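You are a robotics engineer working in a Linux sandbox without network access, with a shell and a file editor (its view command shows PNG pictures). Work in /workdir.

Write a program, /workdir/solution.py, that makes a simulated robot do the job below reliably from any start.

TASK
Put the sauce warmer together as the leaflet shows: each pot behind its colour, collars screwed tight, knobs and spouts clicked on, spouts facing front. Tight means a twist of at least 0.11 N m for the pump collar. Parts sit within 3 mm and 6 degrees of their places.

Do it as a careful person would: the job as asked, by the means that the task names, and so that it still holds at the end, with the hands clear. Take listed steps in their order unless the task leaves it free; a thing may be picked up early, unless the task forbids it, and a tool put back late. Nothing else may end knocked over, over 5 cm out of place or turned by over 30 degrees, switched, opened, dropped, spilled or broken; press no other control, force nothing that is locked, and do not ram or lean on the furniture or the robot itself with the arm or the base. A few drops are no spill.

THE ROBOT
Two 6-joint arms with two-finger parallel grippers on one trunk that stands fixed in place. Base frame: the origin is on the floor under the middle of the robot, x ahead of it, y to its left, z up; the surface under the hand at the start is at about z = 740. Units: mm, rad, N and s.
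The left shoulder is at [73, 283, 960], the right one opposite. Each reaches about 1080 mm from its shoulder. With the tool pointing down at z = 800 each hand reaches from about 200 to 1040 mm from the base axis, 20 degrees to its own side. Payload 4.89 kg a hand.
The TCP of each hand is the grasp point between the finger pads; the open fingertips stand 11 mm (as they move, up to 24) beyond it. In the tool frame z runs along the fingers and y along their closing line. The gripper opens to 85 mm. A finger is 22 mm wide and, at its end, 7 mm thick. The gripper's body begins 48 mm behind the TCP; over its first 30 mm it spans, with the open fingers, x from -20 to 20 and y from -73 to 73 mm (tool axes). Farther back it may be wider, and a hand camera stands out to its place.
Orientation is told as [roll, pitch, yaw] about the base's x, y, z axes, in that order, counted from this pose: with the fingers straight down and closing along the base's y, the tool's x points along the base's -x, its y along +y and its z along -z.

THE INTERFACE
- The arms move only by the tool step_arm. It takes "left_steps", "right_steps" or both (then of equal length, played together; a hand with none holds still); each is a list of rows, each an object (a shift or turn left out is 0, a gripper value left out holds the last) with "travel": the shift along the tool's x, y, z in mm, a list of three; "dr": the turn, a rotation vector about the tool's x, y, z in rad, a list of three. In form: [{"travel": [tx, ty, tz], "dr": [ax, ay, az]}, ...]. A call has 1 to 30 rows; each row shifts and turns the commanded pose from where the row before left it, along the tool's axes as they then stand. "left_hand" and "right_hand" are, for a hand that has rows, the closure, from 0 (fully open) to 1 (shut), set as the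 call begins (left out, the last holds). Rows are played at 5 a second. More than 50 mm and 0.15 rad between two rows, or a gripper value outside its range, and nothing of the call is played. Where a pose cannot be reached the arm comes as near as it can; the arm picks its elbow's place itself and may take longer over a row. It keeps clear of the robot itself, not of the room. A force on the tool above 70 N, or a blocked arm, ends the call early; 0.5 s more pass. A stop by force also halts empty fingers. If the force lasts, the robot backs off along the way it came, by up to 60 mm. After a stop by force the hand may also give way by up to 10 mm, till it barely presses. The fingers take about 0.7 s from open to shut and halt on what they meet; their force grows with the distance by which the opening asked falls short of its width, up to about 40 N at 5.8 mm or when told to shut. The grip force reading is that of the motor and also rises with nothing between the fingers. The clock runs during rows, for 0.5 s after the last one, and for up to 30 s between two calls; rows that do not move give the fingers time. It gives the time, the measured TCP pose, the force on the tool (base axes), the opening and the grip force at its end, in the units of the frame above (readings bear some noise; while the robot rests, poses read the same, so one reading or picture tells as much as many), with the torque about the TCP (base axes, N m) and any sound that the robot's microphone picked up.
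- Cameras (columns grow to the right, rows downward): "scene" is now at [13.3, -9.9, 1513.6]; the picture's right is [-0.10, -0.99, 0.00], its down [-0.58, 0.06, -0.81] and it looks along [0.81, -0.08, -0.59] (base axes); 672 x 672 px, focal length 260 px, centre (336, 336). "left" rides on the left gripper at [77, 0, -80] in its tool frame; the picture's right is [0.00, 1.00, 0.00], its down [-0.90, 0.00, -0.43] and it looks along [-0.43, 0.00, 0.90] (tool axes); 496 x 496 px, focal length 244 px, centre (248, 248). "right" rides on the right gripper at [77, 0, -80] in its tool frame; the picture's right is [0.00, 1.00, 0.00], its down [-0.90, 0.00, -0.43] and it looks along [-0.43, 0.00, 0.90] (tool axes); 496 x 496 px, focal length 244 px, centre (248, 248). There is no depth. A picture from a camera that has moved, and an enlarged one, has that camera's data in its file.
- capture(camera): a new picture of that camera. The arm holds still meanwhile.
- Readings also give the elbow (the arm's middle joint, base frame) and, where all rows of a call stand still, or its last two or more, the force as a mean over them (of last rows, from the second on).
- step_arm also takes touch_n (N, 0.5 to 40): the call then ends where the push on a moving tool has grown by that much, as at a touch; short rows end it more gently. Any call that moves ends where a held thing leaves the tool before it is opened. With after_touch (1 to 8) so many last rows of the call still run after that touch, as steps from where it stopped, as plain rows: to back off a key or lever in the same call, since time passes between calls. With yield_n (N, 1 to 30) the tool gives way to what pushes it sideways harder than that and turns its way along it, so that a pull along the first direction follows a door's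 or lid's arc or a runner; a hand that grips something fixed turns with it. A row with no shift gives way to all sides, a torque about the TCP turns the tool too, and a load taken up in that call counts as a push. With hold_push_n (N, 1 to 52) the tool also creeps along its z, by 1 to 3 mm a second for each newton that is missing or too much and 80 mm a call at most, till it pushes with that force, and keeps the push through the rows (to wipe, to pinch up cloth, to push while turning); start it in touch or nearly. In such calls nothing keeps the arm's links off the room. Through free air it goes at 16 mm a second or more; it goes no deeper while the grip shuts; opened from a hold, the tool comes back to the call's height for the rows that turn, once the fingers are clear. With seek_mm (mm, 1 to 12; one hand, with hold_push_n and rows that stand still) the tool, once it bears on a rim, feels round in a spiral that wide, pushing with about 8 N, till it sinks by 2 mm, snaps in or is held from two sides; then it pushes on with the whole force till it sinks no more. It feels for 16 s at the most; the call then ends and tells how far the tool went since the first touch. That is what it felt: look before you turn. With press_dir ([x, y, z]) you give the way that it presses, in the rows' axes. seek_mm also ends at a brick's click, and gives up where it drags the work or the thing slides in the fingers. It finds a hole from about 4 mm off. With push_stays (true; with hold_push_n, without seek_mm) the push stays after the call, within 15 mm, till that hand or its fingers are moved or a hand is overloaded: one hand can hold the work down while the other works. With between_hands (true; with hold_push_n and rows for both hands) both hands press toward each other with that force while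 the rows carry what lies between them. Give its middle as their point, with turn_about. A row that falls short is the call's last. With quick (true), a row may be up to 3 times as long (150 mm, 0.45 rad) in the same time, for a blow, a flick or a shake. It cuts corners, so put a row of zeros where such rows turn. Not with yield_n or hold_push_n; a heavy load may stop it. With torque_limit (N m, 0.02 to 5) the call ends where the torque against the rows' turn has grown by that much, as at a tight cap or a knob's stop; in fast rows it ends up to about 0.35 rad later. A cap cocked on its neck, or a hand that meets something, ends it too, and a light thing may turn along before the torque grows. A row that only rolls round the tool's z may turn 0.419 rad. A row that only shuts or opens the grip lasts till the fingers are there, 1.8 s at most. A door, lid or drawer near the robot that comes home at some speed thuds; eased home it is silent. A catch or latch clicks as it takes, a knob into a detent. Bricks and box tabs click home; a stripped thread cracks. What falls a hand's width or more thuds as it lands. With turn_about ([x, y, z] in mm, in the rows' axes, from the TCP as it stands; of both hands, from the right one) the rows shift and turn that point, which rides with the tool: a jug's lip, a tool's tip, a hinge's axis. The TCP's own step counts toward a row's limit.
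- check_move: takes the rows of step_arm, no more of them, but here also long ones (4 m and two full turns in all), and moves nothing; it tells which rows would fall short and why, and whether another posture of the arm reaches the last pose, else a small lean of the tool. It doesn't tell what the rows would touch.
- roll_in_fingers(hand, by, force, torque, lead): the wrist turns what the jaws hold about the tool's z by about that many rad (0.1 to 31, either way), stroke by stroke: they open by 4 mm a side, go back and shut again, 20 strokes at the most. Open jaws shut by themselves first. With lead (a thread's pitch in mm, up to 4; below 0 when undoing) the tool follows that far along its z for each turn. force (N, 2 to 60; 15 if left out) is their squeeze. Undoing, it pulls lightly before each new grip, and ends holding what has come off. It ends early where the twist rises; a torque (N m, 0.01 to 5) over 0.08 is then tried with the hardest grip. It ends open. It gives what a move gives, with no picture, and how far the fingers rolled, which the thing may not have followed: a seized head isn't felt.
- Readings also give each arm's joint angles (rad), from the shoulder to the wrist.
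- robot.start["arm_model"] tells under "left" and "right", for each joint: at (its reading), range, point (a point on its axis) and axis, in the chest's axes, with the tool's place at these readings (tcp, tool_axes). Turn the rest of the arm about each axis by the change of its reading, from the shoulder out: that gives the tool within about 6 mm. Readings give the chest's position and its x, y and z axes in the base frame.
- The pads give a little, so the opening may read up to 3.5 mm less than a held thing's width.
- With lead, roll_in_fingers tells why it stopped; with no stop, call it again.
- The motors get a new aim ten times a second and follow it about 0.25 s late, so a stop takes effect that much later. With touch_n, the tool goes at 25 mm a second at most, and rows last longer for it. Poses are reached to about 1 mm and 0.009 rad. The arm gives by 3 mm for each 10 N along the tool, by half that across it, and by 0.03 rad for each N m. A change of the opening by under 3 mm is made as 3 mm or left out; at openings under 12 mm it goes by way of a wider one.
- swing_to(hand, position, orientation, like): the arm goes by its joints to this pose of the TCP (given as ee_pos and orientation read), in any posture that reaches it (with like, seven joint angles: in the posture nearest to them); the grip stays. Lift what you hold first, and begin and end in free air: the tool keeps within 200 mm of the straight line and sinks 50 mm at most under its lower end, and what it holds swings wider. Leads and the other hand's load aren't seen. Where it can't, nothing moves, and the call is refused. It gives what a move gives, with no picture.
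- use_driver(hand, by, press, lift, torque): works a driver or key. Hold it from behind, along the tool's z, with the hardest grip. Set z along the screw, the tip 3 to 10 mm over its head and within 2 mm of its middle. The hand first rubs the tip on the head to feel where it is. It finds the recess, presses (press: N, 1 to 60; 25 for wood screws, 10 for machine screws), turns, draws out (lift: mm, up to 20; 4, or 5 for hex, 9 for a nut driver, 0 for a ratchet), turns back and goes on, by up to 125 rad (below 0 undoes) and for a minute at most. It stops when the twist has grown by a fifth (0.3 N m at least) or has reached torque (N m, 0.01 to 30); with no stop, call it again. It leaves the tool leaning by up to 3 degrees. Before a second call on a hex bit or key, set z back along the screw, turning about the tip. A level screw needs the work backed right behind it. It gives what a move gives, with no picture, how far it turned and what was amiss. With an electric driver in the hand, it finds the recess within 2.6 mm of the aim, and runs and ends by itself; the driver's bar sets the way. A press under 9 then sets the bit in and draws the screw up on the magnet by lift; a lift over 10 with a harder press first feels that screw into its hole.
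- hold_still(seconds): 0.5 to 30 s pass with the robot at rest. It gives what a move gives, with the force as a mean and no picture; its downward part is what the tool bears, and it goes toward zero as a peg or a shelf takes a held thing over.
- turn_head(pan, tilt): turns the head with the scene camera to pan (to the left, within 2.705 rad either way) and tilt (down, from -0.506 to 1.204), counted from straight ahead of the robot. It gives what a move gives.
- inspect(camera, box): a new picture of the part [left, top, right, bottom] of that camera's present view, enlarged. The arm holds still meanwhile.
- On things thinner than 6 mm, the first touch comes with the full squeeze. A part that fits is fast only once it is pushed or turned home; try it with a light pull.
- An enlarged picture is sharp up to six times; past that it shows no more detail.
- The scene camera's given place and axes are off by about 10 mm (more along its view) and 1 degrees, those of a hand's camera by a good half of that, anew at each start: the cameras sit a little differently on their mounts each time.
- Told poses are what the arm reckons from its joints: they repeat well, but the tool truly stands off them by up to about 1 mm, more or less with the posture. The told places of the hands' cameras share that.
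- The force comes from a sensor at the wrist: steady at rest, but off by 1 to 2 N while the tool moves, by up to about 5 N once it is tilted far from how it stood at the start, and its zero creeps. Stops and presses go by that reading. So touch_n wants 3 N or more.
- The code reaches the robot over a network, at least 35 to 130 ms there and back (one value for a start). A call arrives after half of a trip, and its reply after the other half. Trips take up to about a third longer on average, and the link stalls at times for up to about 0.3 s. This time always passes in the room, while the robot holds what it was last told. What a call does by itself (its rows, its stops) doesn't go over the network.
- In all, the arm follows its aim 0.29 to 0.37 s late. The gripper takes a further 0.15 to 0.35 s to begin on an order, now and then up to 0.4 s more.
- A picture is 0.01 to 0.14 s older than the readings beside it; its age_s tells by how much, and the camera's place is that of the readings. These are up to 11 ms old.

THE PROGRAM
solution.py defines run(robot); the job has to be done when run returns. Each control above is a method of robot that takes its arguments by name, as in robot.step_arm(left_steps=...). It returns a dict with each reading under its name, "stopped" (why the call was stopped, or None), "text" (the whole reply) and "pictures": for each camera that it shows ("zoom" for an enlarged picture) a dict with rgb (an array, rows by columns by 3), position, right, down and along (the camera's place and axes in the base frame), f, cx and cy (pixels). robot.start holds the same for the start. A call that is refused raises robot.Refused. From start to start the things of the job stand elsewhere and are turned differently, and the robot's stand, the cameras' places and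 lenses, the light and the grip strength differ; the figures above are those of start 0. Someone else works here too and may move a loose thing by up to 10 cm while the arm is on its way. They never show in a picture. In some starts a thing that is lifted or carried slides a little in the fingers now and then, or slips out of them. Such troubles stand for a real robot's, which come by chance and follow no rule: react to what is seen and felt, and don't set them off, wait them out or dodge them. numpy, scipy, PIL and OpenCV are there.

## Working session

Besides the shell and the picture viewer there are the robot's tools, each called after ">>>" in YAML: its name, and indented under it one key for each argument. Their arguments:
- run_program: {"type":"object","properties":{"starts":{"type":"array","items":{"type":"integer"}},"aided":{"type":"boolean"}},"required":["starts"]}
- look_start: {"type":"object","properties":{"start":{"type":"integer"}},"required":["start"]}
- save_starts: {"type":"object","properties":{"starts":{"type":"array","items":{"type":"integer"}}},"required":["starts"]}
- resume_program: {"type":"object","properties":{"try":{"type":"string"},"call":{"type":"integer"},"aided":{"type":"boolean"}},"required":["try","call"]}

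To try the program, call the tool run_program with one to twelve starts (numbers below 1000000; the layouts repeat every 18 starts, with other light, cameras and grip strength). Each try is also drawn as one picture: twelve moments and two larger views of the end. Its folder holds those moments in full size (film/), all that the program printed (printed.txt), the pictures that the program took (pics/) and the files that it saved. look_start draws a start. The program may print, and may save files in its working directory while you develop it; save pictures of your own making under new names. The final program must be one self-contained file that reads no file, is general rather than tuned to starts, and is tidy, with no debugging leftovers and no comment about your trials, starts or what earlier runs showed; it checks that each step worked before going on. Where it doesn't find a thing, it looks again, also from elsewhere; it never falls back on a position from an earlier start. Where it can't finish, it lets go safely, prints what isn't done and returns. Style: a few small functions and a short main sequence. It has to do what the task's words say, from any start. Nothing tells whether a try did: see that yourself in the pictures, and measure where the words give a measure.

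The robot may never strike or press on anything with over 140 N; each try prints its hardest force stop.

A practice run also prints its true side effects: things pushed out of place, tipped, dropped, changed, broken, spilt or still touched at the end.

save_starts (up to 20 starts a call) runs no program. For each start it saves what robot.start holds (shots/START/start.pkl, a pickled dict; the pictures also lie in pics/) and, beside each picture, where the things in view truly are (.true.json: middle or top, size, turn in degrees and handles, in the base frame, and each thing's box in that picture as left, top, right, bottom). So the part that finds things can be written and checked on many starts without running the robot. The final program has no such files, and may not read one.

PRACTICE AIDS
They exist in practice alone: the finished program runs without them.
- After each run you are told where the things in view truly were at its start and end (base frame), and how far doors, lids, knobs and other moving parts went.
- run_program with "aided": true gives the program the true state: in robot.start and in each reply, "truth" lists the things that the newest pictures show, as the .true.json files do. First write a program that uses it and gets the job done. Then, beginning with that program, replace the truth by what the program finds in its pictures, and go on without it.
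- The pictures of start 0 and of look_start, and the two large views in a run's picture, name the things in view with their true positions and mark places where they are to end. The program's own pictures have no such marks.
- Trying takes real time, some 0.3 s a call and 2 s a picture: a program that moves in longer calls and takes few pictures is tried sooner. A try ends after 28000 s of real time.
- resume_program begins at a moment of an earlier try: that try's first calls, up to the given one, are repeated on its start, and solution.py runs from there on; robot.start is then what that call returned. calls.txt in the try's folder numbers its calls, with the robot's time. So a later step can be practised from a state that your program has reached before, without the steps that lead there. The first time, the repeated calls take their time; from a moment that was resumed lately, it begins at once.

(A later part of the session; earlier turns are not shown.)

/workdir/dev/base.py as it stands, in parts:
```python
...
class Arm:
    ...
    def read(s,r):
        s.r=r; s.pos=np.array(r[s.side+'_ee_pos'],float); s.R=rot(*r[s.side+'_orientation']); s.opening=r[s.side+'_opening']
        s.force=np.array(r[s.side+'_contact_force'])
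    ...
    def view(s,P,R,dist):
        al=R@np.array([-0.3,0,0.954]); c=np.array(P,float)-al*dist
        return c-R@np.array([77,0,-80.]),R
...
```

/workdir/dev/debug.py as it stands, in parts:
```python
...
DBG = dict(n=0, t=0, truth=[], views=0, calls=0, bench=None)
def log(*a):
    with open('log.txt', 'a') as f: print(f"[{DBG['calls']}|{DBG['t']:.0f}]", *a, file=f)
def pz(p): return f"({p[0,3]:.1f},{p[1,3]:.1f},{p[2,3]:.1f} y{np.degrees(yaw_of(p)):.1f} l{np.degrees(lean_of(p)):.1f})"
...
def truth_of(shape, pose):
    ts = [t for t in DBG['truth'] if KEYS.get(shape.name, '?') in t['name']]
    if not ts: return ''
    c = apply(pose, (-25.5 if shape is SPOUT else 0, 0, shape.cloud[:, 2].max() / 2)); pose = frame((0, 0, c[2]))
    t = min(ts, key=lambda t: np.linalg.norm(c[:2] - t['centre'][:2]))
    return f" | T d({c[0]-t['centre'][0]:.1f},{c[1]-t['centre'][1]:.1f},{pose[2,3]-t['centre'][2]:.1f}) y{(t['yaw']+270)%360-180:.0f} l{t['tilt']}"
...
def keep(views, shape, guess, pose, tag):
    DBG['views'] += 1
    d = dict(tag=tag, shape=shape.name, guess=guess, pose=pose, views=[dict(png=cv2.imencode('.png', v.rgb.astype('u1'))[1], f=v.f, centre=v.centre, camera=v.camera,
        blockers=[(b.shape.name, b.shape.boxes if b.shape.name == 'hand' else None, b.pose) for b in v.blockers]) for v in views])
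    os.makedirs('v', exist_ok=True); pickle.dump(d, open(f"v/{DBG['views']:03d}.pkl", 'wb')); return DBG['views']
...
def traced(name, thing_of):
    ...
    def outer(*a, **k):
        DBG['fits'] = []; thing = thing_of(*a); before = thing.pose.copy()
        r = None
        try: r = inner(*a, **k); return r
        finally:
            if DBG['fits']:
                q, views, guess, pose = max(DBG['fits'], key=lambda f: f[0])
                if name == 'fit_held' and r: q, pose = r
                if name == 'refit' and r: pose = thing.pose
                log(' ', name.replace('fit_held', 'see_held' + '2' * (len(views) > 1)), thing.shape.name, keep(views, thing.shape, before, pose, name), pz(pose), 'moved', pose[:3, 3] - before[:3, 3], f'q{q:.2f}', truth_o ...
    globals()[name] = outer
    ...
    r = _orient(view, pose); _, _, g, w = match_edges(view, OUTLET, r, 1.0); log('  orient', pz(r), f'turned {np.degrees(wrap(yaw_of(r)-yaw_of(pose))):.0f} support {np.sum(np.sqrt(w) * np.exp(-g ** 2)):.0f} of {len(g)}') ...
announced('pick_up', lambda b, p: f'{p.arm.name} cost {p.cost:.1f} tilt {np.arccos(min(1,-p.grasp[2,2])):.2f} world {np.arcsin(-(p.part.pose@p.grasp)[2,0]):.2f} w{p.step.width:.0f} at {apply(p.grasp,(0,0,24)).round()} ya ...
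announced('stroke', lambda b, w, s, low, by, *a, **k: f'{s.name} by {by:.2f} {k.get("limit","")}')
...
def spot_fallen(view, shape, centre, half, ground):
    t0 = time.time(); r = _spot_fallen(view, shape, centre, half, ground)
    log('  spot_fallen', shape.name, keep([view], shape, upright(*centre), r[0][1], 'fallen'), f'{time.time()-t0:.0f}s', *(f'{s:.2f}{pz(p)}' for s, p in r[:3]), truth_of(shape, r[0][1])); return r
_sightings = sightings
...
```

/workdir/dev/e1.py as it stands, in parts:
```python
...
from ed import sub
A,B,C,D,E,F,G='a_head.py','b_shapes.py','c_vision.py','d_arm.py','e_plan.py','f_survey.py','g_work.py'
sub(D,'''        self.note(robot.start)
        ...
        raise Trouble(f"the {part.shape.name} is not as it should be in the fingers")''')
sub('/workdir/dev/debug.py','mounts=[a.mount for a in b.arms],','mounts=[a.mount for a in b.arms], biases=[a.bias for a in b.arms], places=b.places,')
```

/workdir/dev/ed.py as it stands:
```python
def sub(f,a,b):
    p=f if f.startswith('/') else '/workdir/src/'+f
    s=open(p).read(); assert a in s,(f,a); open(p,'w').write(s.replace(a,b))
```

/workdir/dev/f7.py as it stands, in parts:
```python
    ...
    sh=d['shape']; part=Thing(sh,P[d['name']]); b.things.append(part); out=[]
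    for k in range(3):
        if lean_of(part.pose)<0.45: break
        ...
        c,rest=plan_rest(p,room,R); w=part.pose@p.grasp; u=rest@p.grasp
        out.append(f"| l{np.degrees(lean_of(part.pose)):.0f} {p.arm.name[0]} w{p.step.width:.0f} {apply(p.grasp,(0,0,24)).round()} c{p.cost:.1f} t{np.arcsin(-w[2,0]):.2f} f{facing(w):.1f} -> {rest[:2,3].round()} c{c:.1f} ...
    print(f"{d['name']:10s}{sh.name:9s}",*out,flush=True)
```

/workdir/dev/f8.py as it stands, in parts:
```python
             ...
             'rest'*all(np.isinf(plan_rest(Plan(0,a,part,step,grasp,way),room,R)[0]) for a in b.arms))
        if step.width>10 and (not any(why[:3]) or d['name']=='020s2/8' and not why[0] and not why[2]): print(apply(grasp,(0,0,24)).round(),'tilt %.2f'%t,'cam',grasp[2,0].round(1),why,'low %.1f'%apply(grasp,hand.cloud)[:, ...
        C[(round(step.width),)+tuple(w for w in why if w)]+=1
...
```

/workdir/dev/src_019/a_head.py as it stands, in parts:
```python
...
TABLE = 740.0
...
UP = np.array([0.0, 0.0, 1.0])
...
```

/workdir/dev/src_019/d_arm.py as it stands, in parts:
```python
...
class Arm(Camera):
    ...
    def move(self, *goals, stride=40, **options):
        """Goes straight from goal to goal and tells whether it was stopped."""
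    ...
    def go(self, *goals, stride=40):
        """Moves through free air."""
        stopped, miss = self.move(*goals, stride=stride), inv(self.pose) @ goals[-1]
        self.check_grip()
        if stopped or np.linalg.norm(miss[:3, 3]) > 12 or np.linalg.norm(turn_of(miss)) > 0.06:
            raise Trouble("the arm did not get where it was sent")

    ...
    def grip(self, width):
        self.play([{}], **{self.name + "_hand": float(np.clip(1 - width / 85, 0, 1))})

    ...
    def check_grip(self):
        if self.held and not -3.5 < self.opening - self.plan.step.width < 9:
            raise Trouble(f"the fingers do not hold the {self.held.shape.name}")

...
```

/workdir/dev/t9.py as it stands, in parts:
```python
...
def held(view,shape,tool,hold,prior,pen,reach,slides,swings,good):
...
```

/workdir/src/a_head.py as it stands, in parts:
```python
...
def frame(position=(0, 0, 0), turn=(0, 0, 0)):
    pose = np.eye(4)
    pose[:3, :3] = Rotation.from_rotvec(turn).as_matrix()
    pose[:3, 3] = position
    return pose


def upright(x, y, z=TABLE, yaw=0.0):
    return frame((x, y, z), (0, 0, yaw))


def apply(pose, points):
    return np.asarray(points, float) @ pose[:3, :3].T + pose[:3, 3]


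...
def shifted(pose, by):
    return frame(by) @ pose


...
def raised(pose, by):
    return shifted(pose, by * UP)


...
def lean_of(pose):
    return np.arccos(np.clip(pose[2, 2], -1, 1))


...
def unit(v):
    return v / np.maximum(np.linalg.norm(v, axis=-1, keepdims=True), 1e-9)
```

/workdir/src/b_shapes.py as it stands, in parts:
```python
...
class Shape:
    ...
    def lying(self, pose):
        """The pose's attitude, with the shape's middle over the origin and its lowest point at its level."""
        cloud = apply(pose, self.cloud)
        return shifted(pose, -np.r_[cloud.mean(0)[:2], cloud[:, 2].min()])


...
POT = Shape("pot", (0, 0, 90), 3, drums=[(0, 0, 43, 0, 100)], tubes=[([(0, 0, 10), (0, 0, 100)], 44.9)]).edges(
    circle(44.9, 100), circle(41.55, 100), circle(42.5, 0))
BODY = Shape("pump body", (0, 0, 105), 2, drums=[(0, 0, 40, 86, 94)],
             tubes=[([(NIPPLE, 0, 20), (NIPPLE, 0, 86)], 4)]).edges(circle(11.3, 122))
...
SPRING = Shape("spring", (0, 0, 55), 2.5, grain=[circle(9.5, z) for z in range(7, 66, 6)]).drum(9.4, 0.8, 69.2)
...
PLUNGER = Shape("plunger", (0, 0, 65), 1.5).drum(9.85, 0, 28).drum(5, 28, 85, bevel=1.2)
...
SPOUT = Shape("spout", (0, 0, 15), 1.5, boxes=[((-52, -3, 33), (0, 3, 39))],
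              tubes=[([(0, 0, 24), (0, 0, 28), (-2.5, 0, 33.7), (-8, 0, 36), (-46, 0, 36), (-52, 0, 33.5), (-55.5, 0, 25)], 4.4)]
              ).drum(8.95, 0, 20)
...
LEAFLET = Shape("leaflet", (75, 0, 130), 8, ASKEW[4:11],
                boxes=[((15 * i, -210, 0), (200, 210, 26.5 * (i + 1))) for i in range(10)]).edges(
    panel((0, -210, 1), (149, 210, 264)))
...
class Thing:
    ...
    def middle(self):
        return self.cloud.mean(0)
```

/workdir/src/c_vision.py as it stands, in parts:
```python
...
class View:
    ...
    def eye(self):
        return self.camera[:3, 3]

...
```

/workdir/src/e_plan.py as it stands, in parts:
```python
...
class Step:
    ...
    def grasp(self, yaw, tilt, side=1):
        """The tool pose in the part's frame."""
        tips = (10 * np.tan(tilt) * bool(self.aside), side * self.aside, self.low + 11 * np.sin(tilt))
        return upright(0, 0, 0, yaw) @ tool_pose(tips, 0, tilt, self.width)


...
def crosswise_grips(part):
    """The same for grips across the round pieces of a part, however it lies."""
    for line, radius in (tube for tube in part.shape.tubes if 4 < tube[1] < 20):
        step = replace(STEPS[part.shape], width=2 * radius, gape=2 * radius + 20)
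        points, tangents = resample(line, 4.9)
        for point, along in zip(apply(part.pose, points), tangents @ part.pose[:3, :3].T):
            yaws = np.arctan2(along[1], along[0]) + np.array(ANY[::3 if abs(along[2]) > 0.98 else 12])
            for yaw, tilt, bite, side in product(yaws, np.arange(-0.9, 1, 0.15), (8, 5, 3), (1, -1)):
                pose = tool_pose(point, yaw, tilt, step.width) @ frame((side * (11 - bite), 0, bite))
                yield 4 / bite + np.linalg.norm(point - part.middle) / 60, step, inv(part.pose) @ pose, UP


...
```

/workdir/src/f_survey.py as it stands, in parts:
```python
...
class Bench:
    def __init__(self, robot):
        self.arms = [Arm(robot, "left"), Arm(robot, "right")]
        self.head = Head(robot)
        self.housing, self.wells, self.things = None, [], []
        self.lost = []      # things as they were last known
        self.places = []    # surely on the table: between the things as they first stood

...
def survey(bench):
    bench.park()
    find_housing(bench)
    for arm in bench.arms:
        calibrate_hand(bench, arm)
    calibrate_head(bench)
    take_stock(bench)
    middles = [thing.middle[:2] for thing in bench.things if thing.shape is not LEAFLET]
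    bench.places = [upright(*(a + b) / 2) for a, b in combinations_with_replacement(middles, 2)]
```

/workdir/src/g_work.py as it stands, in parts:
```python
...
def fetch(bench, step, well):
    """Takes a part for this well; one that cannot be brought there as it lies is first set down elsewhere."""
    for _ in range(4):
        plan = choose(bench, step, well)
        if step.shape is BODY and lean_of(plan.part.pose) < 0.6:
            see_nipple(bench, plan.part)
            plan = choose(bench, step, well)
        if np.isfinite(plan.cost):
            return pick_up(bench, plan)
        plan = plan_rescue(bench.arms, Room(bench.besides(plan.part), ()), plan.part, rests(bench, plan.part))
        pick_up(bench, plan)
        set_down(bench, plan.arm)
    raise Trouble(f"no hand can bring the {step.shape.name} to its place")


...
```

```bash
cd /workdir; python3 - <<'EOF'
s=open('/workdir/dev/f8.py').read()
s=s.replace("if step.width>10 and (not any(why[:3]) or d['name']=='020s2/8' and not why[0] and not why[2]):","if step.width>10 and t<1.0 and grasp[2,0]>0 and apply(grasp,(0,0,24))[2]>6:")
open('/workdir/dev/f8.py','w').write(s)
EOF
python3 dev/f8.py 0 | grep -v "^\[\[\|^\[((" | cut -c1-200 | head -24
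```

```text
[-1.  7.  7.] tilt 0.91 cam 0.8 ('table-5', '', '', '') low -0.8 best head 5.2
[-1.  7.  9.] tilt 0.91 cam 0.8 ('table-5', '', '', '') low 1.4 best head 7.4
[-1.  7. 12.] tilt 0.91 cam 0.8 ('table-5', '', 'clash', '') low 4.2 best head 10.2
[-1.  8. 10.] tilt 0.91 cam 0.8 ('table-5', '', '', '') low 2.2 best head 8.2
[-1.  7. 14.] tilt 0.91 cam 0.8 ('table-5', '', 'clash', '') low 6.4 best head 12.4
[-1.  7. 17.] tilt 0.91 cam 0.8 ('table-5', '', 'clash', '') low 9.2 best head 15.2
[-1.  8. 15.] tilt 0.91 cam 0.8 ('table-5', '', 'clash', '') low 7.2 best head 13.2
[-0.  4. 10.] tilt 0.91 cam 0.8 ('table-5', '', '', '') low 2.5 best head 8.5
[-1.  7. 19.] tilt 0.91 cam 0.8 ('table-5', '', 'clash', '') low 11.4 best head 17.4
[-0.  0. 10.] tilt 0.91 cam 0.8 ('table-5', '', '', '') low 1.9 best head 7.9
[-1.  7. 22.] tilt 0.91 cam 0.8 ('table-5', '', 'clash', '') low 14.2 best head 20.2
[ 0. -3.  9.] tilt 0.91 cam 0.8 ('table-5', '', '', '') low 1.6 best head 7.6
[-0. -7.  8.] tilt 0.98 cam 0.8 ('table-5', 'reach', '', '') low -0.8 best head 5.2
[-0. -7. 10.] tilt 0.98 cam 0.8 ('table-5', 'reach', '', '') low 1.4 best head 7.4
[-0. -7. 13.] tilt 0.98 cam 0.8 ('table-5', 'reach', 'clash', '') low 4.2 best head 10.2
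[-0. -8. 11.] tilt 0.98 cam 0.8 ('table-5', 'reach', '', '') low 2.2 best head 8.2
[-0. -7. 15.] tilt 0.98 cam 0.8 ('table-5', 'reach', 'clash', '') low 6.4 best head 12.4
[-0. -7. 18.] tilt 0.98 cam 0.8 ('table-5', 'reach', 'clash', '') low 9.2 best head 15.2
[-0. -8. 16.] tilt 0.98 cam 0.8 ('table-5', 'reach', 'clash', '') low 7.2 best head 13.2
[-0. -5. 11.] tilt 0.98 cam 0.8 ('table-5', 'reach', '', '') low 2.2 best head 8.2
[-0. -7. 20.] tilt 0.98 cam 0.8 ('table-5', 'reach', 'clash', '') low 11.4 best head 17.4
[-0. -1. 10.] tilt 0.98 cam 0.8 ('table-5', 'reach', '', '') low 1.4 best head 7.4
[-0. -7. 23.] tilt 0.98 cam 0.8 ('table-5', 'reach', 'clash', '') low 14.2 best head 20.2
[0. 2. 9.] tilt 0.98 cam 0.8 ('table-5', 'reach', '', '') low 0.9 best head 6.9
```

```bash
cd /workdir; sed -i 's/np.arange(-0.9, 1, 0.15), (8, 5, 3)/np.arange(-1.2, 1.3, 0.15), (8, 5, 3)/' src/e_plan.py; export OMP_NUM_THREADS=1 OPENBLAS_NUM_THREADS=1; A=spout; (python3 dev/f7.py 0 $A > /tmp/o0 2>&1 &  python3 dev/f7.py 1 $A > /tmp/o1 2>&1; wait); sort -k2,2 /tmp/o0 /tmp/o1; sed -i 's/t<1.0 and grasp\[2,0\]>0/t<1.0 and grasp[2,0]<0 and not why[2]/' dev/f8.py;  python3 dev/f8.py 0 | grep -v "^\[\[\|^\[((" | cut -c1-200 | grep -v "table-5" | head -24
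```

```text
020s0/7   spout     | l104 l w18 [-0.  2. 20.] c1.5 t0.15 f-1.2 -> [634.  51.] c7.7 t0.39 f-1.2 4s | l90 l w18 [ 0. -1.  5.] c2.2 t-0.75 f-1.2 -> [ 732. -179.] c4.6 t0.82 f-1.1 5s
020s2/7   spout     | l141 l w18 [-0. -1. 25.] c2.0 t0.30 f0.2 -> [633.  74.] c7.3 t-0.59 f1.2 2s | l90 l w18 [ 0.  2. 10.] c2.0 t-0.90 f-1.9 -> [ 746. -160.] c2.5 t0.67 f-0.9 5s
020s2/8   spout     | l108 l w18 [-0. -3. 20.] c1.3 t-0.00 f-0.3 -> [632.  75.] c7.8 t0.31 f-1.8 3s | l90 r w9 [-58.   2.  20.] c3.0 t0.60 f1.7 -> [ 746. -160.] c1.4 t-0.87 f-0.9 5s
020s16/8  spout     | l79 l w9 [-10.   1.  28.] c1.8 t0.90 f-0.0 -> [ 751. -176.] c1.1 t-0.48 f-2.5 7s
020s16/9  spout     | l83 r w9 [-57.  -2.  20.] c3.0 t-0.00 f1.5 -> [710. 200.] c6.8 t0.11 f2.0 2s | l90 l w9 [-57.  -1.  20.] c2.3 t-0.60 f-1.1 -> [ 751. -176.] c1.7 t0.87 f-0.9 5s
```

```bash
cd /workdir; python3 - <<'EOF'
s=open('/workdir/dev/f7.py').read()
s=s.replace("part.pose=rest","part.pose=rest\n        if sh is SPOUT and lean_of(rest)>1 and abs(rest[2,1])>.7:\n            ax=unit(np.cross(UP,rest[:3,2])); part.pose=shifted(sh.lying(frame(turn=ax*.26)@rest),np.r_[part.middle[:2],TABLE])")
s=s.replace("range(3)","range(4)")
open('/workdir/dev/f7.py','w').write(s)
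EOF
export OMP_NUM_THREADS=1 OPENBLAS_NUM_THREADS=1; A=spout; (python3 dev/f7.py 0 $A > /tmp/o0 2>&1 &  python3 dev/f7.py 1 $A > /tmp/o1 2>&1; wait); sort -k2,2 /tmp/o0 /tmp/o1
```

```text
020s0/7   spout     | l104 l w18 [-0.  4.  6.] c1.7 t0.30 f1.9 -> [657.  49.] c7.2 t0.06 f0.3 4s | l105 l w18 [ 0. -2. 10.] c2.4 t-1.20 f-2.8 -> [ 732. -179.] c2.4 t0.63 f-1.1 6s
020s2/7   spout     | l141 l w18 [-0. -1. 25.] c2.0 t0.30 f0.2 -> [620.  45.] c7.2 t-0.59 f-1.4 2s | l105 r w9 [-57.   3.  20.] c3.3 t-0.90 f2.1 -> [ 746. -160.] c1.7 t0.85 f2.1 6s
020s2/8   spout     | l108 r w18 [-0. -2. 20.] c1.5 t0.15 f-0.3 -> [606.  63.] c7.0 t0.46 f0.3 3s | l105 r w18 [-0. -3. 10.] c1.2 t-0.00 f0.3 -> [607.  54.] c7.0 t0.26 f0.8 3s | l105 l w18 [-0. -3. 10.] c1.3 t-0.00 f-2.4 -> [636.  52.] c6.9 t-0.26 f-0.3 4s | l105 r w9 [-57.   2.  20.] c3.1 t0.75 f0.1 -> [ 746. -160.] c1.6 t-0.97 f-1.0 4s
020s16/8  spout     | l79 l w9 [-11.   0.  29.] c1.7 t0.90 f-0.1 -> [ 751. -176.] c1.1 t-0.49 f-2.8 7s
020s16/9  spout     | l83 r w9 [-57.  -2.  20.] c2.9 t-0.00 f1.5 -> [736. 129.] c6.4 t0.11 f1.0 2s | l105 r w9 [-57.  -1.  20.] c2.6 t0.75 f1.0 -> [ 751. -176.] c1.8 t-0.97 f-1.0 5s
```

```bash
cd /workdir; cat > /tmp/e.py <<'EOF'
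exec(open('/workdir/dev/ed.py').read())
sub('f_survey.py','''    middles = [thing.middle[:2] for thing in bench.things if thing.shape is not LEAFLET]''','''    middles = [thing.middle[:2] + (25, 0) for thing in bench.things if thing.shape is not LEAFLET]''')
sub('f_survey.py','''# surely on the table: between the things as they first stood''','''# well on the table: between and a little behind the things as they first stood''')
sub('/workdir/dev/debug.py','''    log('  spot_fallen', shape.name, keep([view], shape, upright(*centre), r[0][1], 'fallen'), f'{time.time()-t0:.0f}s', *(f'{s:.2f}{pz(p)}' for s, p in r[:3]), truth_of(shape, r[0][1])); return r''',
'''    log('  spot_fallen', shape.name, keep([view], shape, upright(*centre), r[0] if r else upright(*centre), 'fallen'), 'head' if view.eye[2] > 1400 else 'hand', centre[:2].round(), f'{time.time()-t0:.0f}s', *(pz(p) for p in r[:1]), truth_of(shape, r[0]) if r else ''); return r''')
sub('/workdir/dev/debug.py',"spin {p.spin:.2f}","spin {p.spin if p.spin is None else round(p.spin, 2)}")
sub('/workdir/dev/debug.py',"                if name == 'refit' and r: pose = thing.pose","                if name == 'refit' and r: pose = thing.pose\n                if name == 'see_around': q, views, guess, pose = max(DBG['fits'][-3 if thing.shape in (COLLAR, KNOB) else -1:], key=lambda f: f[0])")
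EOF
python3 /tmp/e.py; cat > dev/x_drop.py <<'EOF'
RNG = np.random.default_rng(); DBG['most'] = 12; DBG['dropped'] = set(); DBG['cap'] = 2600
DROP = [(SPRING, PLUNGER, COLLAR, SPOUT, KNOB)[i] for i in RNG.permutation(5)[:4]]; RELAY = [(POT, BODY)[RNG.integers(2)]]
_line_up = line_up
def line_up(bench, arm, well, doubt):
    shape = arm.plan.step.shape
    if shape in DROP and shape not in DBG['dropped'] and (well.name == 'right' or RNG.random() < 0.5):
        DBG['dropped'].add(shape)
        arm.go(raised(arm.pose, RNG.uniform(10, 55)))
        log('  DROP', shape.name, pz(arm.held.pose)); w = arm.opening
        arm.move(arm.pose @ frame((RNG.uniform(-25, 25), RNG.uniform(-25, 25), 0), (0, RNG.uniform(-.15, .15), 0)), stride=8, **{arm.name + '_hand': float(1 - (w + 8) / 85)})
        arm.grip(0); arm.check_grip()
    return _line_up(bench, arm, well, doubt)
_choose = choose
def choose(bench, step, well):
    plan = _choose(bench, step, well)
    if step.shape in RELAY and (step.shape is POT or sys._getframe(1).f_locals.get('plan')):
        RELAY.clear(); plan.cost = np.inf; log('  RELAY', step.shape.name)
    return plan
EOF
dev/build.sh dev/x_drop.py
```

```text
1550 solution.py
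```

>>> run_program:
  starts: [12,13,14,15]
  aided: true

```text
start 12: the program ran to its end; ended at 2307 s after 948 calls; force stops 0; side effects: none; picture: runs/021_start12/film.png
truly, at the start (base frame, mm): sauce warmer housing middle [873.0, 32.0, 780.0], turned -77.0 degrees; brown sauce pot middle [923.0, -219.0, 790.0], turned -110.0 degrees; pump body middle [901.0, 483.0, 801.0], turned -5.0 degrees; pump spring middle [822.0, 443.0, 775.0], turned 161.0 degrees; plunger middle [809.0, 285.0, 786.0], turned -95.0 degrees; orange sauce pot middle [914.0, 292.0, 790.0], turned -120.0 degrees; pump body middle [790.0, -364.0, 801.0], turned 117.0 degrees; pump spring middle [669.0, 15.0, 775.0], turned 74.0 degrees; plunger middle [798.0, -208.0, 786.0], turned -84.0 degrees; pump collar middle [690.0, 83.0, 748.0], turned -73.0 degrees; spout middle [787.0, 338.0, 785.0], turned -95.0 degrees; pump knob middle [727.0, 215.0, 753.0], turned -67.0 degrees; pump collar middle [742.0, 21.0, 748.0], turned -91.0 degrees; spout middle [778.0, -262.0, 785.0], turned -84.0 degrees; pump knob middle [725.0, -112.0, 753.0], turned -145.0 degrees; draining block middle [798.0, -208.0, 768.0], turned -84.0 degrees
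truly, at the end (base frame, mm): sauce warmer housing middle [873.0, 32.0, 780.0], turned -77.0 degrees; brown sauce pot middle [861.0, 90.0, 802.0], turned -101.0 degrees; pump body middle [862.0, 90.0, 819.0], turned -77.0 degrees; pump spring middle [889.0, -26.0, 797.0], turned 86.0 degrees; plunger middle [862.0, 89.0, 874.0], turned -107.0 degrees; orange sauce pot middle [888.0, -27.0, 802.0], turned -136.0 degrees; pump body middle [889.0, -26.0, 819.0], turned -79.0 degrees; pump spring middle [863.0, 89.0, 797.0], turned 96.0 degrees; pump collar middle [862.0, 90.0, 876.0], turned -59.0 degrees; spout middle [739.0, -248.0, 764.0], turned -85.0 degrees; pump knob middle [727.0, 215.0, 753.0], turned -67.0 degrees; pump collar middle [889.0, -26.0, 876.0], turned -103.0 degrees; spout middle [831.0, 268.0, 760.0], turned 62.0 degrees; pump knob middle [725.0, -112.0, 753.0], turned -145.0 degrees
the fingers do not hold the pot.
the fingers do not hold the spring.
the fingers do not hold the collar.
the fingers do not hold the spout.
the fingers do not hold the spout.
the draining block is not where it was.
there is no place for the spout.
there is no place for the spout.
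there is no place for the spout.
the spout is not where it was.
the spout is not where it was.
Not done: it has been tried often enough.

start 13: the program ran to its end; ended at 2536 s after 1047 calls; force stops 0; side effects: none; picture: runs/021_start13/film.png
truly, at the start (base frame, mm): sauce warmer housing middle [853.0, -24.0, 780.0], turned -73.0 degrees; brown sauce pot middle [880.0, -243.0, 790.0], turned -98.0 degrees; pump body middle [963.0, 364.0, 801.0], turned 14.0 degrees; pump spring middle [817.0, 366.0, 775.0], turned 132.0 degrees; plunger middle [714.0, 262.0, 786.0], turned -77.0 degrees; orange sauce pot middle [863.0, 208.0, 790.0], turned 10.0 degrees; pump body middle [893.0, -404.0, 801.0], turned 124.0 degrees; pump spring middle [626.0, -182.0, 775.0], turned -164.0 degrees; plunger middle [766.0, -307.0, 786.0], turned -96.0 degrees; pump collar middle [642.0, 0.0, 748.0], turned -104.0 degrees; spout middle [677.0, 306.0, 785.0], turned -77.0 degrees; pump knob middle [639.0, 139.0, 753.0], turned -72.0 degrees; pump collar middle [667.0, -61.0, 748.0], turned 172.0 degrees; spout middle [735.0, -355.0, 785.0], turned -96.0 degrees; pump knob middle [678.0, -198.0, 753.0], turned -56.0 degrees; draining block middle [714.0, 262.0, 768.0], turned -77.0 degrees
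truly, at the end (base frame, mm): sauce warmer housing middle [853.0, -24.0, 780.0], turned -73.0 degrees; brown sauce pot middle [835.0, 34.0, 802.0], turned -81.0 degrees; pump body middle [836.0, 34.0, 819.0], turned -73.0 degrees; pump spring middle [836.0, 33.0, 797.0], turned 117.0 degrees; plunger middle [835.0, 33.0, 874.0], turned -88.0 degrees; orange sauce pot middle [871.0, -82.0, 802.0], turned -17.0 degrees; pump body middle [871.0, -82.0, 819.0], turned -73.0 degrees; plunger middle [761.0, -305.0, 786.0], turned -53.0 degrees; pump collar middle [642.0, 0.0, 748.0], turned -104.0 degrees; spout middle [677.0, 306.0, 785.0], turned -77.0 degrees; pump knob middle [639.0, 139.0, 753.0], turned -72.0 degrees; pump collar middle [667.0, -61.0, 748.0], turned 172.0 degrees; spout middle [735.0, -356.0, 785.0], turned -95.0 degrees; pump knob middle [678.0, -198.0, 753.0], turned -56.0 degrees
the fingers do not hold the pump body.
the fingers do not hold the pump body.
the fingers do not hold the plunger.
the plunger is not where it was.
the fingers do not hold the plunger.
a plunger is nowhere to be seen.
a plunger is nowhere to be seen.
the plunger is not where it was.
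the plunger is not where it was.
no hand can take the plunger.
Not done: it has been tried often enough.

start 14: the program ran to its end; ended at 438 s after 291 calls; force stops 0; side effects: none; picture: runs/021_start14/film.png
truly, at the start (base frame, mm): sauce warmer housing middle [847.0, -24.0, 780.0], turned -90.0 degrees; brown sauce pot middle [887.0, -246.0, 790.0], turned -94.0 degrees; pump body middle [698.0, 430.0, 801.0], turned -119.0 degrees; pump spring middle [837.0, 351.0, 775.0], turned 122.0 degrees; plunger middle [768.0, 232.0, 786.0], turned -79.0 degrees; orange sauce pot middle [903.0, 225.0, 790.0], turned -71.0 degrees; pump body middle [882.0, -377.0, 801.0], turned 25.0 degrees; pump spring middle [738.0, -163.0, 775.0], turned -58.0 degrees; plunger middle [751.0, -313.0, 786.0], turned -99.0 degrees; pump collar middle [708.0, 20.0, 748.0], turned -74.0 degrees; spout middle [733.0, 278.0, 785.0], turned -79.0 degrees; pump knob middle [630.0, 137.0, 753.0], turned -36.0 degrees; pump collar middle [796.0, -187.0, 748.0], turned -89.0 degrees; spout middle [717.0, -360.0, 785.0], turned -99.0 degrees; pump knob middle [632.0, -133.0, 753.0], turned -67.0 degrees; draining block middle [768.0, 232.0, 768.0], turned -79.0 degrees
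truly, at the end (base frame, mm): sauce warmer housing middle [847.0, -24.0, 780.0], turned -90.0 degrees; brown sauce pot middle [848.0, 36.0, 802.0], turned -50.0 degrees; pump body middle [847.0, 37.0, 819.0], turned -88.0 degrees; pump spring middle [846.0, 37.0, 797.0], turned 104.0 degrees; plunger middle [768.0, 232.0, 786.0], turned -79.0 degrees; orange sauce pot middle [848.0, -84.0, 802.0], turned -84.0 degrees; pump body middle [848.0, -83.0, 819.0], turned -88.0 degrees; pump spring middle [826.0, -165.0, 750.0], turned -97.0 degrees; plunger middle [751.0, -313.0, 786.0], turned -99.0 degrees; pump collar middle [708.0, 20.0, 748.0], turned -74.0 degrees; spout middle [733.0, 278.0, 785.0], turned -79.0 degrees; pump knob middle [630.0, 137.0, 753.0], turned -36.0 degrees; pump collar middle [796.0, -191.0, 748.0], turned -90.0 degrees; spout middle [717.0, -360.0, 785.0], turned -99.0 degrees; pump knob middle [632.0, -133.0, 753.0], turned -67.0 degrees
the fingers do not hold the spring.
no hand can take the spring.
no hand can take the spring.
no hand can take the spring.
no hand can take the spring.
no hand can take the spring.
no hand can take the spring.
no hand can take the spring.
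Not done: it has been tried often enough.

start 15: the program crashed; ended at 2602 s after 1017 calls; force stops 0; side effects: none; picture: runs/021_start15/film.png
truly, at the start (base frame, mm): sauce warmer housing middle [894.0, 176.0, 780.0], turned -103.0 degrees; brown sauce pot middle [952.0, -42.0, 790.0], turned -97.0 degrees; pump body middle [958.0, 596.0, 801.0], turned 149.0 degrees; pump spring middle [674.0, 66.0, 775.0], turned -125.0 degrees; plunger middle [829.0, 421.0, 786.0], turned -97.0 degrees; orange sauce pot middle [935.0, 408.0, 790.0], turned -82.0 degrees; pump body middle [883.0, -247.0, 801.0], turned -41.0 degrees; pump spring middle [774.0, -188.0, 775.0], turned -130.0 degrees; plunger middle [842.0, -68.0, 786.0], turned -94.0 degrees; pump collar middle [745.0, 266.0, 748.0], turned 58.0 degrees; spout middle [810.0, 476.0, 785.0], turned -97.0 degrees; pump knob middle [663.0, 374.0, 753.0], turned -98.0 degrees; pump collar middle [701.0, 192.0, 748.0], turned 171.0 degrees; spout middle [813.0, -117.0, 785.0], turned -94.0 degrees; pump knob middle [767.0, 2.0, 753.0], turned -11.0 degrees; draining block middle [829.0, 421.0, 768.0], turned -97.0 degrees
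truly, at the end (base frame, mm): sauce warmer housing middle [894.0, 176.0, 780.0], turned -103.0 degrees; brown sauce pot middle [907.0, 235.0, 802.0], turned -91.0 degrees; pump body middle [908.0, 235.0, 819.0], turned -102.0 degrees; pump spring middle [908.0, 236.0, 797.0], turned -118.0 degrees; plunger middle [909.0, 236.0, 874.0], turned -102.0 degrees; orange sauce pot middle [881.0, 117.0, 802.0], turned -109.0 degrees; pump body middle [881.0, 118.0, 819.0], turned -103.0 degrees; plunger middle [872.0, -100.0, 765.0], turned -176.0 degrees; pump collar middle [745.0, 266.0, 748.0], turned 58.0 degrees; spout middle [810.0, 476.0, 785.0], turned -97.0 degrees; pump knob middle [663.0, 374.0, 753.0], turned -98.0 degrees; pump collar middle [701.0, 192.0, 748.0], turned 171.0 degrees; spout middle [813.0, -117.0, 785.0], turned -94.0 degrees; pump knob middle [767.0, 2.0, 753.0], turned -11.0 degrees; lid middle [1157.0, 610.0, 860.0], turned -79.0 degrees; custard powder tin middle [1157.0, 610.0, 803.0], turned -79.0 degrees
the fingers do not hold the plunger.
the plunger is not where it was.
a plunger is nowhere to be seen.
the plunger is not where it was.
a plunger is nowhere to be seen.
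a plunger is nowhere to be seen.
time cap
```

```bash
cd /workdir; ls; ls runs | tail -12; wc -l src/*.py; cat dev/lg.sh; cat dev/x_drop.py
```

```text
dev
pics
runs
shots
solution.py
src
start0
019_start12
019_start13
019_start14
019_start15
020_start0
020_start16
020_start2
020_start9
021_start12
021_start13
021_start14
021_start15
   89 src/a_head.py
  137 src/b_shapes.py
  257 src/c_vision.py
  132 src/d_arm.py
  198 src/e_plan.py
  271 src/f_survey.py
  335 src/g_work.py
 1419 total
#!/bin/bash
# lg.sh run from to  : log lines with call numbers in [from,to]
awk -v a=$2 -v b=$3 '{n=substr($1,2)+0} n>=a && n<=b' /workdir/runs/$1/log.txt | sed -e 's/moved \[[^]]*\] //' -e 's/|[0-9]*\] */] /' -e 's/refit //' -e 's/pump //' -e 's/  | T / T/' -e 's/, /,/g' -e 's/stopped in row \([0-9]*\) ([a-z ]*):/row\1/' -e 's/the torque grew by the amount asked/TORQUE/' | cut -c1-${4:-190}
RNG = np.random.default_rng(); DBG['most'] = 12; DBG['dropped'] = set(); DBG['cap'] = 2600
DROP = [(SPRING, PLUNGER, COLLAR, SPOUT, KNOB)[i] for i in RNG.permutation(5)[:4]]; RELAY = [(POT, BODY)[RNG.integers(2)]]
_line_up = line_up
def line_up(bench, arm, well, doubt):
    shape = arm.plan.step.shape
    if shape in DROP and shape not in DBG['dropped'] and (well.name == 'right' or RNG.random() < 0.5):
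        DBG['dropped'].add(shape)
        arm.go(raised(arm.pose, RNG.uniform(10, 55)))
        log('  DROP', shape.name, pz(arm.held.pose)); w = arm.opening
        arm.move(arm.pose @ frame((RNG.uniform(-25, 25), RNG.uniform(-25, 25), 0), (0, RNG.uniform(-.15, .15), 0)), stride=8, **{arm.name + '_hand': float(1 - (w + 8) / 85)})
        arm.grip(0); arm.check_grip()
    return _line_up(bench, arm, well, doubt)
_choose = choose
def choose(bench, step, well):
    plan = _choose(bench, step, well)
    if step.shape in RELAY and (step.shape is POT or sys._getframe(1).f_locals.get('plan')):
        RELAY.clear(); plan.cost = np.inf; log('  RELAY', step.shape.name)
    return plan
```

```bash
cd /workdir; cat src/a_head.py src/b_shapes.py
```

```text
"""Puts the sauce warmer together: pots, pump bodies, springs, plungers, collars, spouts, knobs."""
from contextlib import suppress
from dataclasses import dataclass, field, replace
from functools import cached_property, lru_cache
from itertools import combinations_with_replacement, permutations, product

import cv2
import numpy as np
from scipy.spatial.distance import cdist
from scipy.spatial.transform import Rotation

TABLE = 740.0
CRUISE = TABLE + 135    # whatever travels stays above this
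HOVER = 35              # a part waits so far above its place while the hand looks
SURE = 0.38             # least sureness for a thing found by a search
GOOD = 0.55             # least share of an outline that has to lie on edges
UP = np.array([0.0, 0.0, 1.0])


class Trouble(Exception):
    """A step did not work."""


# ---------------------------------------------------------------- poses (4 x 4 matrices)

def frame(position=(0, 0, 0), turn=(0, 0, 0)):
    pose = np.eye(4)
    pose[:3, :3] = Rotation.from_rotvec(turn).as_matrix()
    pose[:3, 3] = position
    return pose


def upright(x, y, z=TABLE, yaw=0.0):
    return frame((x, y, z), (0, 0, yaw))


def apply(pose, points):
    return np.asarray(points, float) @ pose[:3, :3].T + pose[:3, 3]


def inv(pose):
    return np.linalg.inv(pose)


def shifted(pose, by):
    return frame(by) @ pose


def attitude(pose):
    return shifted(pose, -pose[:3, 3])


def raised(pose, by):
    return shifted(pose, by * UP)


def spun(pose, centre, angle):
    """The pose turned about the vertical through centre."""
    return upright(*centre[:2], 0, angle) @ upright(-centre[0], -centre[1], 0) @ pose


def yaw_of(pose):
    return np.arctan2(pose[1, 0] - pose[0, 1], pose[0, 0] + pose[1, 1])


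def lean_of(pose):
    return np.arccos(np.clip(pose[2, 2], -1, 1))


def turn_of(pose):
    return Rotation.from_matrix(pose[:3, :3]).as_rotvec()


def apart(a, b):
    """Distance on the level between two poses."""
    return np.hypot(*(a[:2, 3] - b[:2, 3]))


def wrap(angle):
    return (angle + np.pi) % (2 * np.pi) - np.pi


def first(pair):
    return pair[0]


def unit(v):
    return v / np.maximum(np.linalg.norm(v, axis=-1, keepdims=True), 1e-9)



# ---------------------------------------------------------------- shapes (mm, foot at the origin, front toward -x)

@dataclass(eq=False)
class Shape:
    """Solids, which hide and obstruct, and the edges that show in a picture."""
    name: str
    middle: tuple = (0, 0, 0)
    step: float = 2.0                            # spacing of the points on its edges
    yaws: tuple = (0,)                           # turns under which it is looked for
    drums: list = field(default_factory=list)    # x, y, radius, low, high
    boxes: list = field(default_factory=list)    # low corner, high corner
    lines: list = field(default_factory=list)    # sharp edges
    tubes: list = field(default_factory=list)    # axis, radius
    grain: list = field(default_factory=list)    # edges that are only roughly in place

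    def drum(self, radius, low, high, x=0.0, bevel=0.0):
        self.drums.append((x, 0, radius - bevel, low, high))
        self.tubes.append(([(x, 0, low), (x, 0, high - bevel)], radius))
        return self.edges(circle(radius, low, x), circle(radius - bevel, high, x))

    def edges(self, *lines):
        self.lines += lines
        return self

    @cached_property
    def solids(self):
        """Points on the surface of each solid."""
        drums = [np.vstack([circle(radius, z, x, y)[::4] for z in spaced(low, high, 12)])
                 for x, y, radius, low, high in self.drums]
        return drums + [np.array([p for p in product(*map(spaced, low, high)) if np.isclose(p, [low, high]).any()])
                        for low, high in self.boxes]

    @cached_property
    def cloud(self):
        return np.vstack(self.solids)

    def lying(self, pose):
        """The pose's attitude, with the shape's middle over the origin and its lowest point at its level."""
        cloud = apply(pose, self.cloud)
        return shifted(pose, -np.r_[cloud.mean(0)[:2], cloud[:, 2].min()])


def spaced(low, high, most=8):
    return np.linspace(low, high, min(int(np.ceil((high - low) / most)), 14) + 1)


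def circle(radius, z, x=0.0, y=0.0, arc=(0, 2 * np.pi)):
    angles = np.linspace(*arc, 145)
    return np.c_[x + radius * np.cos(angles), y + radius * np.sin(angles), np.full(145, z)]


def helix(radius, turns, heights):
    at = np.arange(0, turns[-1], 1 / 24)
    return np.c_[radius * np.cos(2 * np.pi * at), radius * np.sin(2 * np.pi * at), np.interp(at, turns, heights)]


def panel(low, high):
    """The rectangle that spans y between two opposite corners."""
    return [low, (low[0], high[1], low[2]), high, (high[0], low[1], high[2]), low]


def resample(line, step):
    """Evenly spaced points on a line of points, and the line's direction at each."""
    line = np.asarray(line, float)
    legs = np.diff(line, axis=0)
    ends = np.r_[0, np.cumsum(np.linalg.norm(legs, axis=1))]
    count = max(2, int(ends[-1] / step))
    at = (np.arange(count) + 0.5) * ends[-1] / count
    leg = np.searchsorted(ends, at) - 1
    tangents = unit(legs[leg])
    return line[leg] + (at - ends[leg])[:, None] * tangents, tangents


WELLS, PEGS, NIPPLE = (60.0, -60.0), (52.0, -52.0), -34.0
ASKEW, ANY = tuple(np.linspace(-0.56, 0.56, 15)), tuple(np.arange(24) * np.pi / 12)
HOUSING = Shape("housing", (0, 0, 60), 3, ASKEW, boxes=[((-68.6, -124, 0), (68, 124, 76.7))]).edges(
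    *(line for y in WELLS for line in (circle(48.15, 80, y=y), circle(46, 76.7, y=y, arc=(-1.3, 1.3)),
                                       panel((-68.7, y - 44.9, 30.2), (-68.7, y + 44.9, 61.3)))))
POT = Shape("pot", (0, 0, 90), 3, drums=[(0, 0, 43, 0, 100)], tubes=[([(0, 0, 10), (0, 0, 100)], 44.9)]).edges(
    circle(44.9, 100), circle(41.55, 100), circle(42.5, 0))
BODY = Shape("pump body", (0, 0, 105), 2, drums=[(0, 0, 40, 86, 94)],
             tubes=[([(NIPPLE, 0, 20), (NIPPLE, 0, 86)], 4)]).edges(circle(11.3, 122))
BODY.drum(24, 0, 4).drum(14, 4, 86).drum(48, 94, 99).drum(14, 99, 122, bevel=1).drum(5, 99, 114, NIPPLE, 1.2)
OUTLET = Shape("outlet", step=1.5, drums=list(BODY.drums)).drum(5, 99, 114, NIPPLE, 1.2)
SPRING = Shape("spring", (0, 0, 55), 2.5, grain=[circle(9.5, z) for z in range(7, 66, 6)]).drum(9.4, 0.8, 69.2)
SPRING.edges(circle(7.9, 69.2))
COILS = Shape("coils", (0, 0, 55), 2.5, drums=[(0, 0, 8, 0, 66)], tubes=[(helix(8.6, (0, 1, 12, 13), (0.8, 2.4, 67.6, 69.2)), 0.85)])
PLUNGER = Shape("plunger", (0, 0, 65), 1.5).drum(9.85, 0, 28).drum(5, 28, 85, bevel=1.2)
COLLAR = Shape("collar", (0, 0, 10), 1.5).drum(19.1, 0, 16).edges(circle(15.6, 0), *[circle(5.45, 16)] * 2)
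SPOUT = Shape("spout", (0, 0, 15), 1.5, boxes=[((-52, -3, 33), (0, 3, 39))],
              tubes=[([(0, 0, 24), (0, 0, 28), (-2.5, 0, 33.7), (-8, 0, 36), (-46, 0, 36), (-52, 0, 33.5), (-55.5, 0, 25)], 4.4)]
              ).drum(8.95, 0, 20)
KNOB = Shape("knob", (0, 0, 16), 1.5, drums=[(0, 0, 11, 23, 25.3)]).drum(10.85, 0, 14).drum(17, 14, 23).edges(circle(6.7, 0))
BLOCK = Shape("draining block", (0, 0, 24), 3, ASKEW,
              boxes=[((-22, -75, 0), (22, 75, 24))] + [((-22, y - 4, 24), (-16, y + 4, 55)) for y in PEGS],
              drums=[(0, y, 4.5, 24, 36) for y in PEGS]).edges(
    panel((-22.1, -75.1, 24), (22.1, 75.1, 24)), circle(10.75, 24), [(-22, -75, 1), (-22, 75, 1)])
LEAFLET = Shape("leaflet", (75, 0, 130), 8, ASKEW[4:11],
                boxes=[((15 * i, -210, 0), (200, 210, 26.5 * (i + 1))) for i in range(10)]).edges(
    panel((0, -210, 1), (149, 210, 264)))


def fingertip(width):
    """How far the fingertips stand beyond the TCP at this opening."""
    return np.sqrt(57.15 ** 2 - (width / 2 - 5.5) ** 2) - 32.8


@lru_cache
def hand_shape(least, most, whole=True):
    """The hand, or its fingers alone, in the tool frame, with the room taken between two openings."""
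    end = fingertip(least)
    boxes = [((-20, -73, -90), (20, 73, -48)), ((58, -35, -130), (100, 35, -82)), ((-55, -40, -240), (40, 40, -88))] * whole
    for half, thick, back, front in ((11, 7, end - 6, end), (11, 14, end - 40, end - 6), (18, 26, -48, end - 40)):
        near, far = least / 2, most / 2 + thick
        boxes += [((-half, near, back), (half, far, front)), ((-half, -far, back), (half, -near, front))]
    return Shape("hand", boxes=boxes)


@dataclass(eq=False)
class Thing:
    shape: Shape
    pose: np.ndarray
    clicked: bool = False

    @property
    def cloud(self):
        return apply(self.pose, self.shape.cloud)

    @property
    def place(self):
        return self.pose[:3, 3]

    @property
    def middle(self):
        return self.cloud.mean(0)
```

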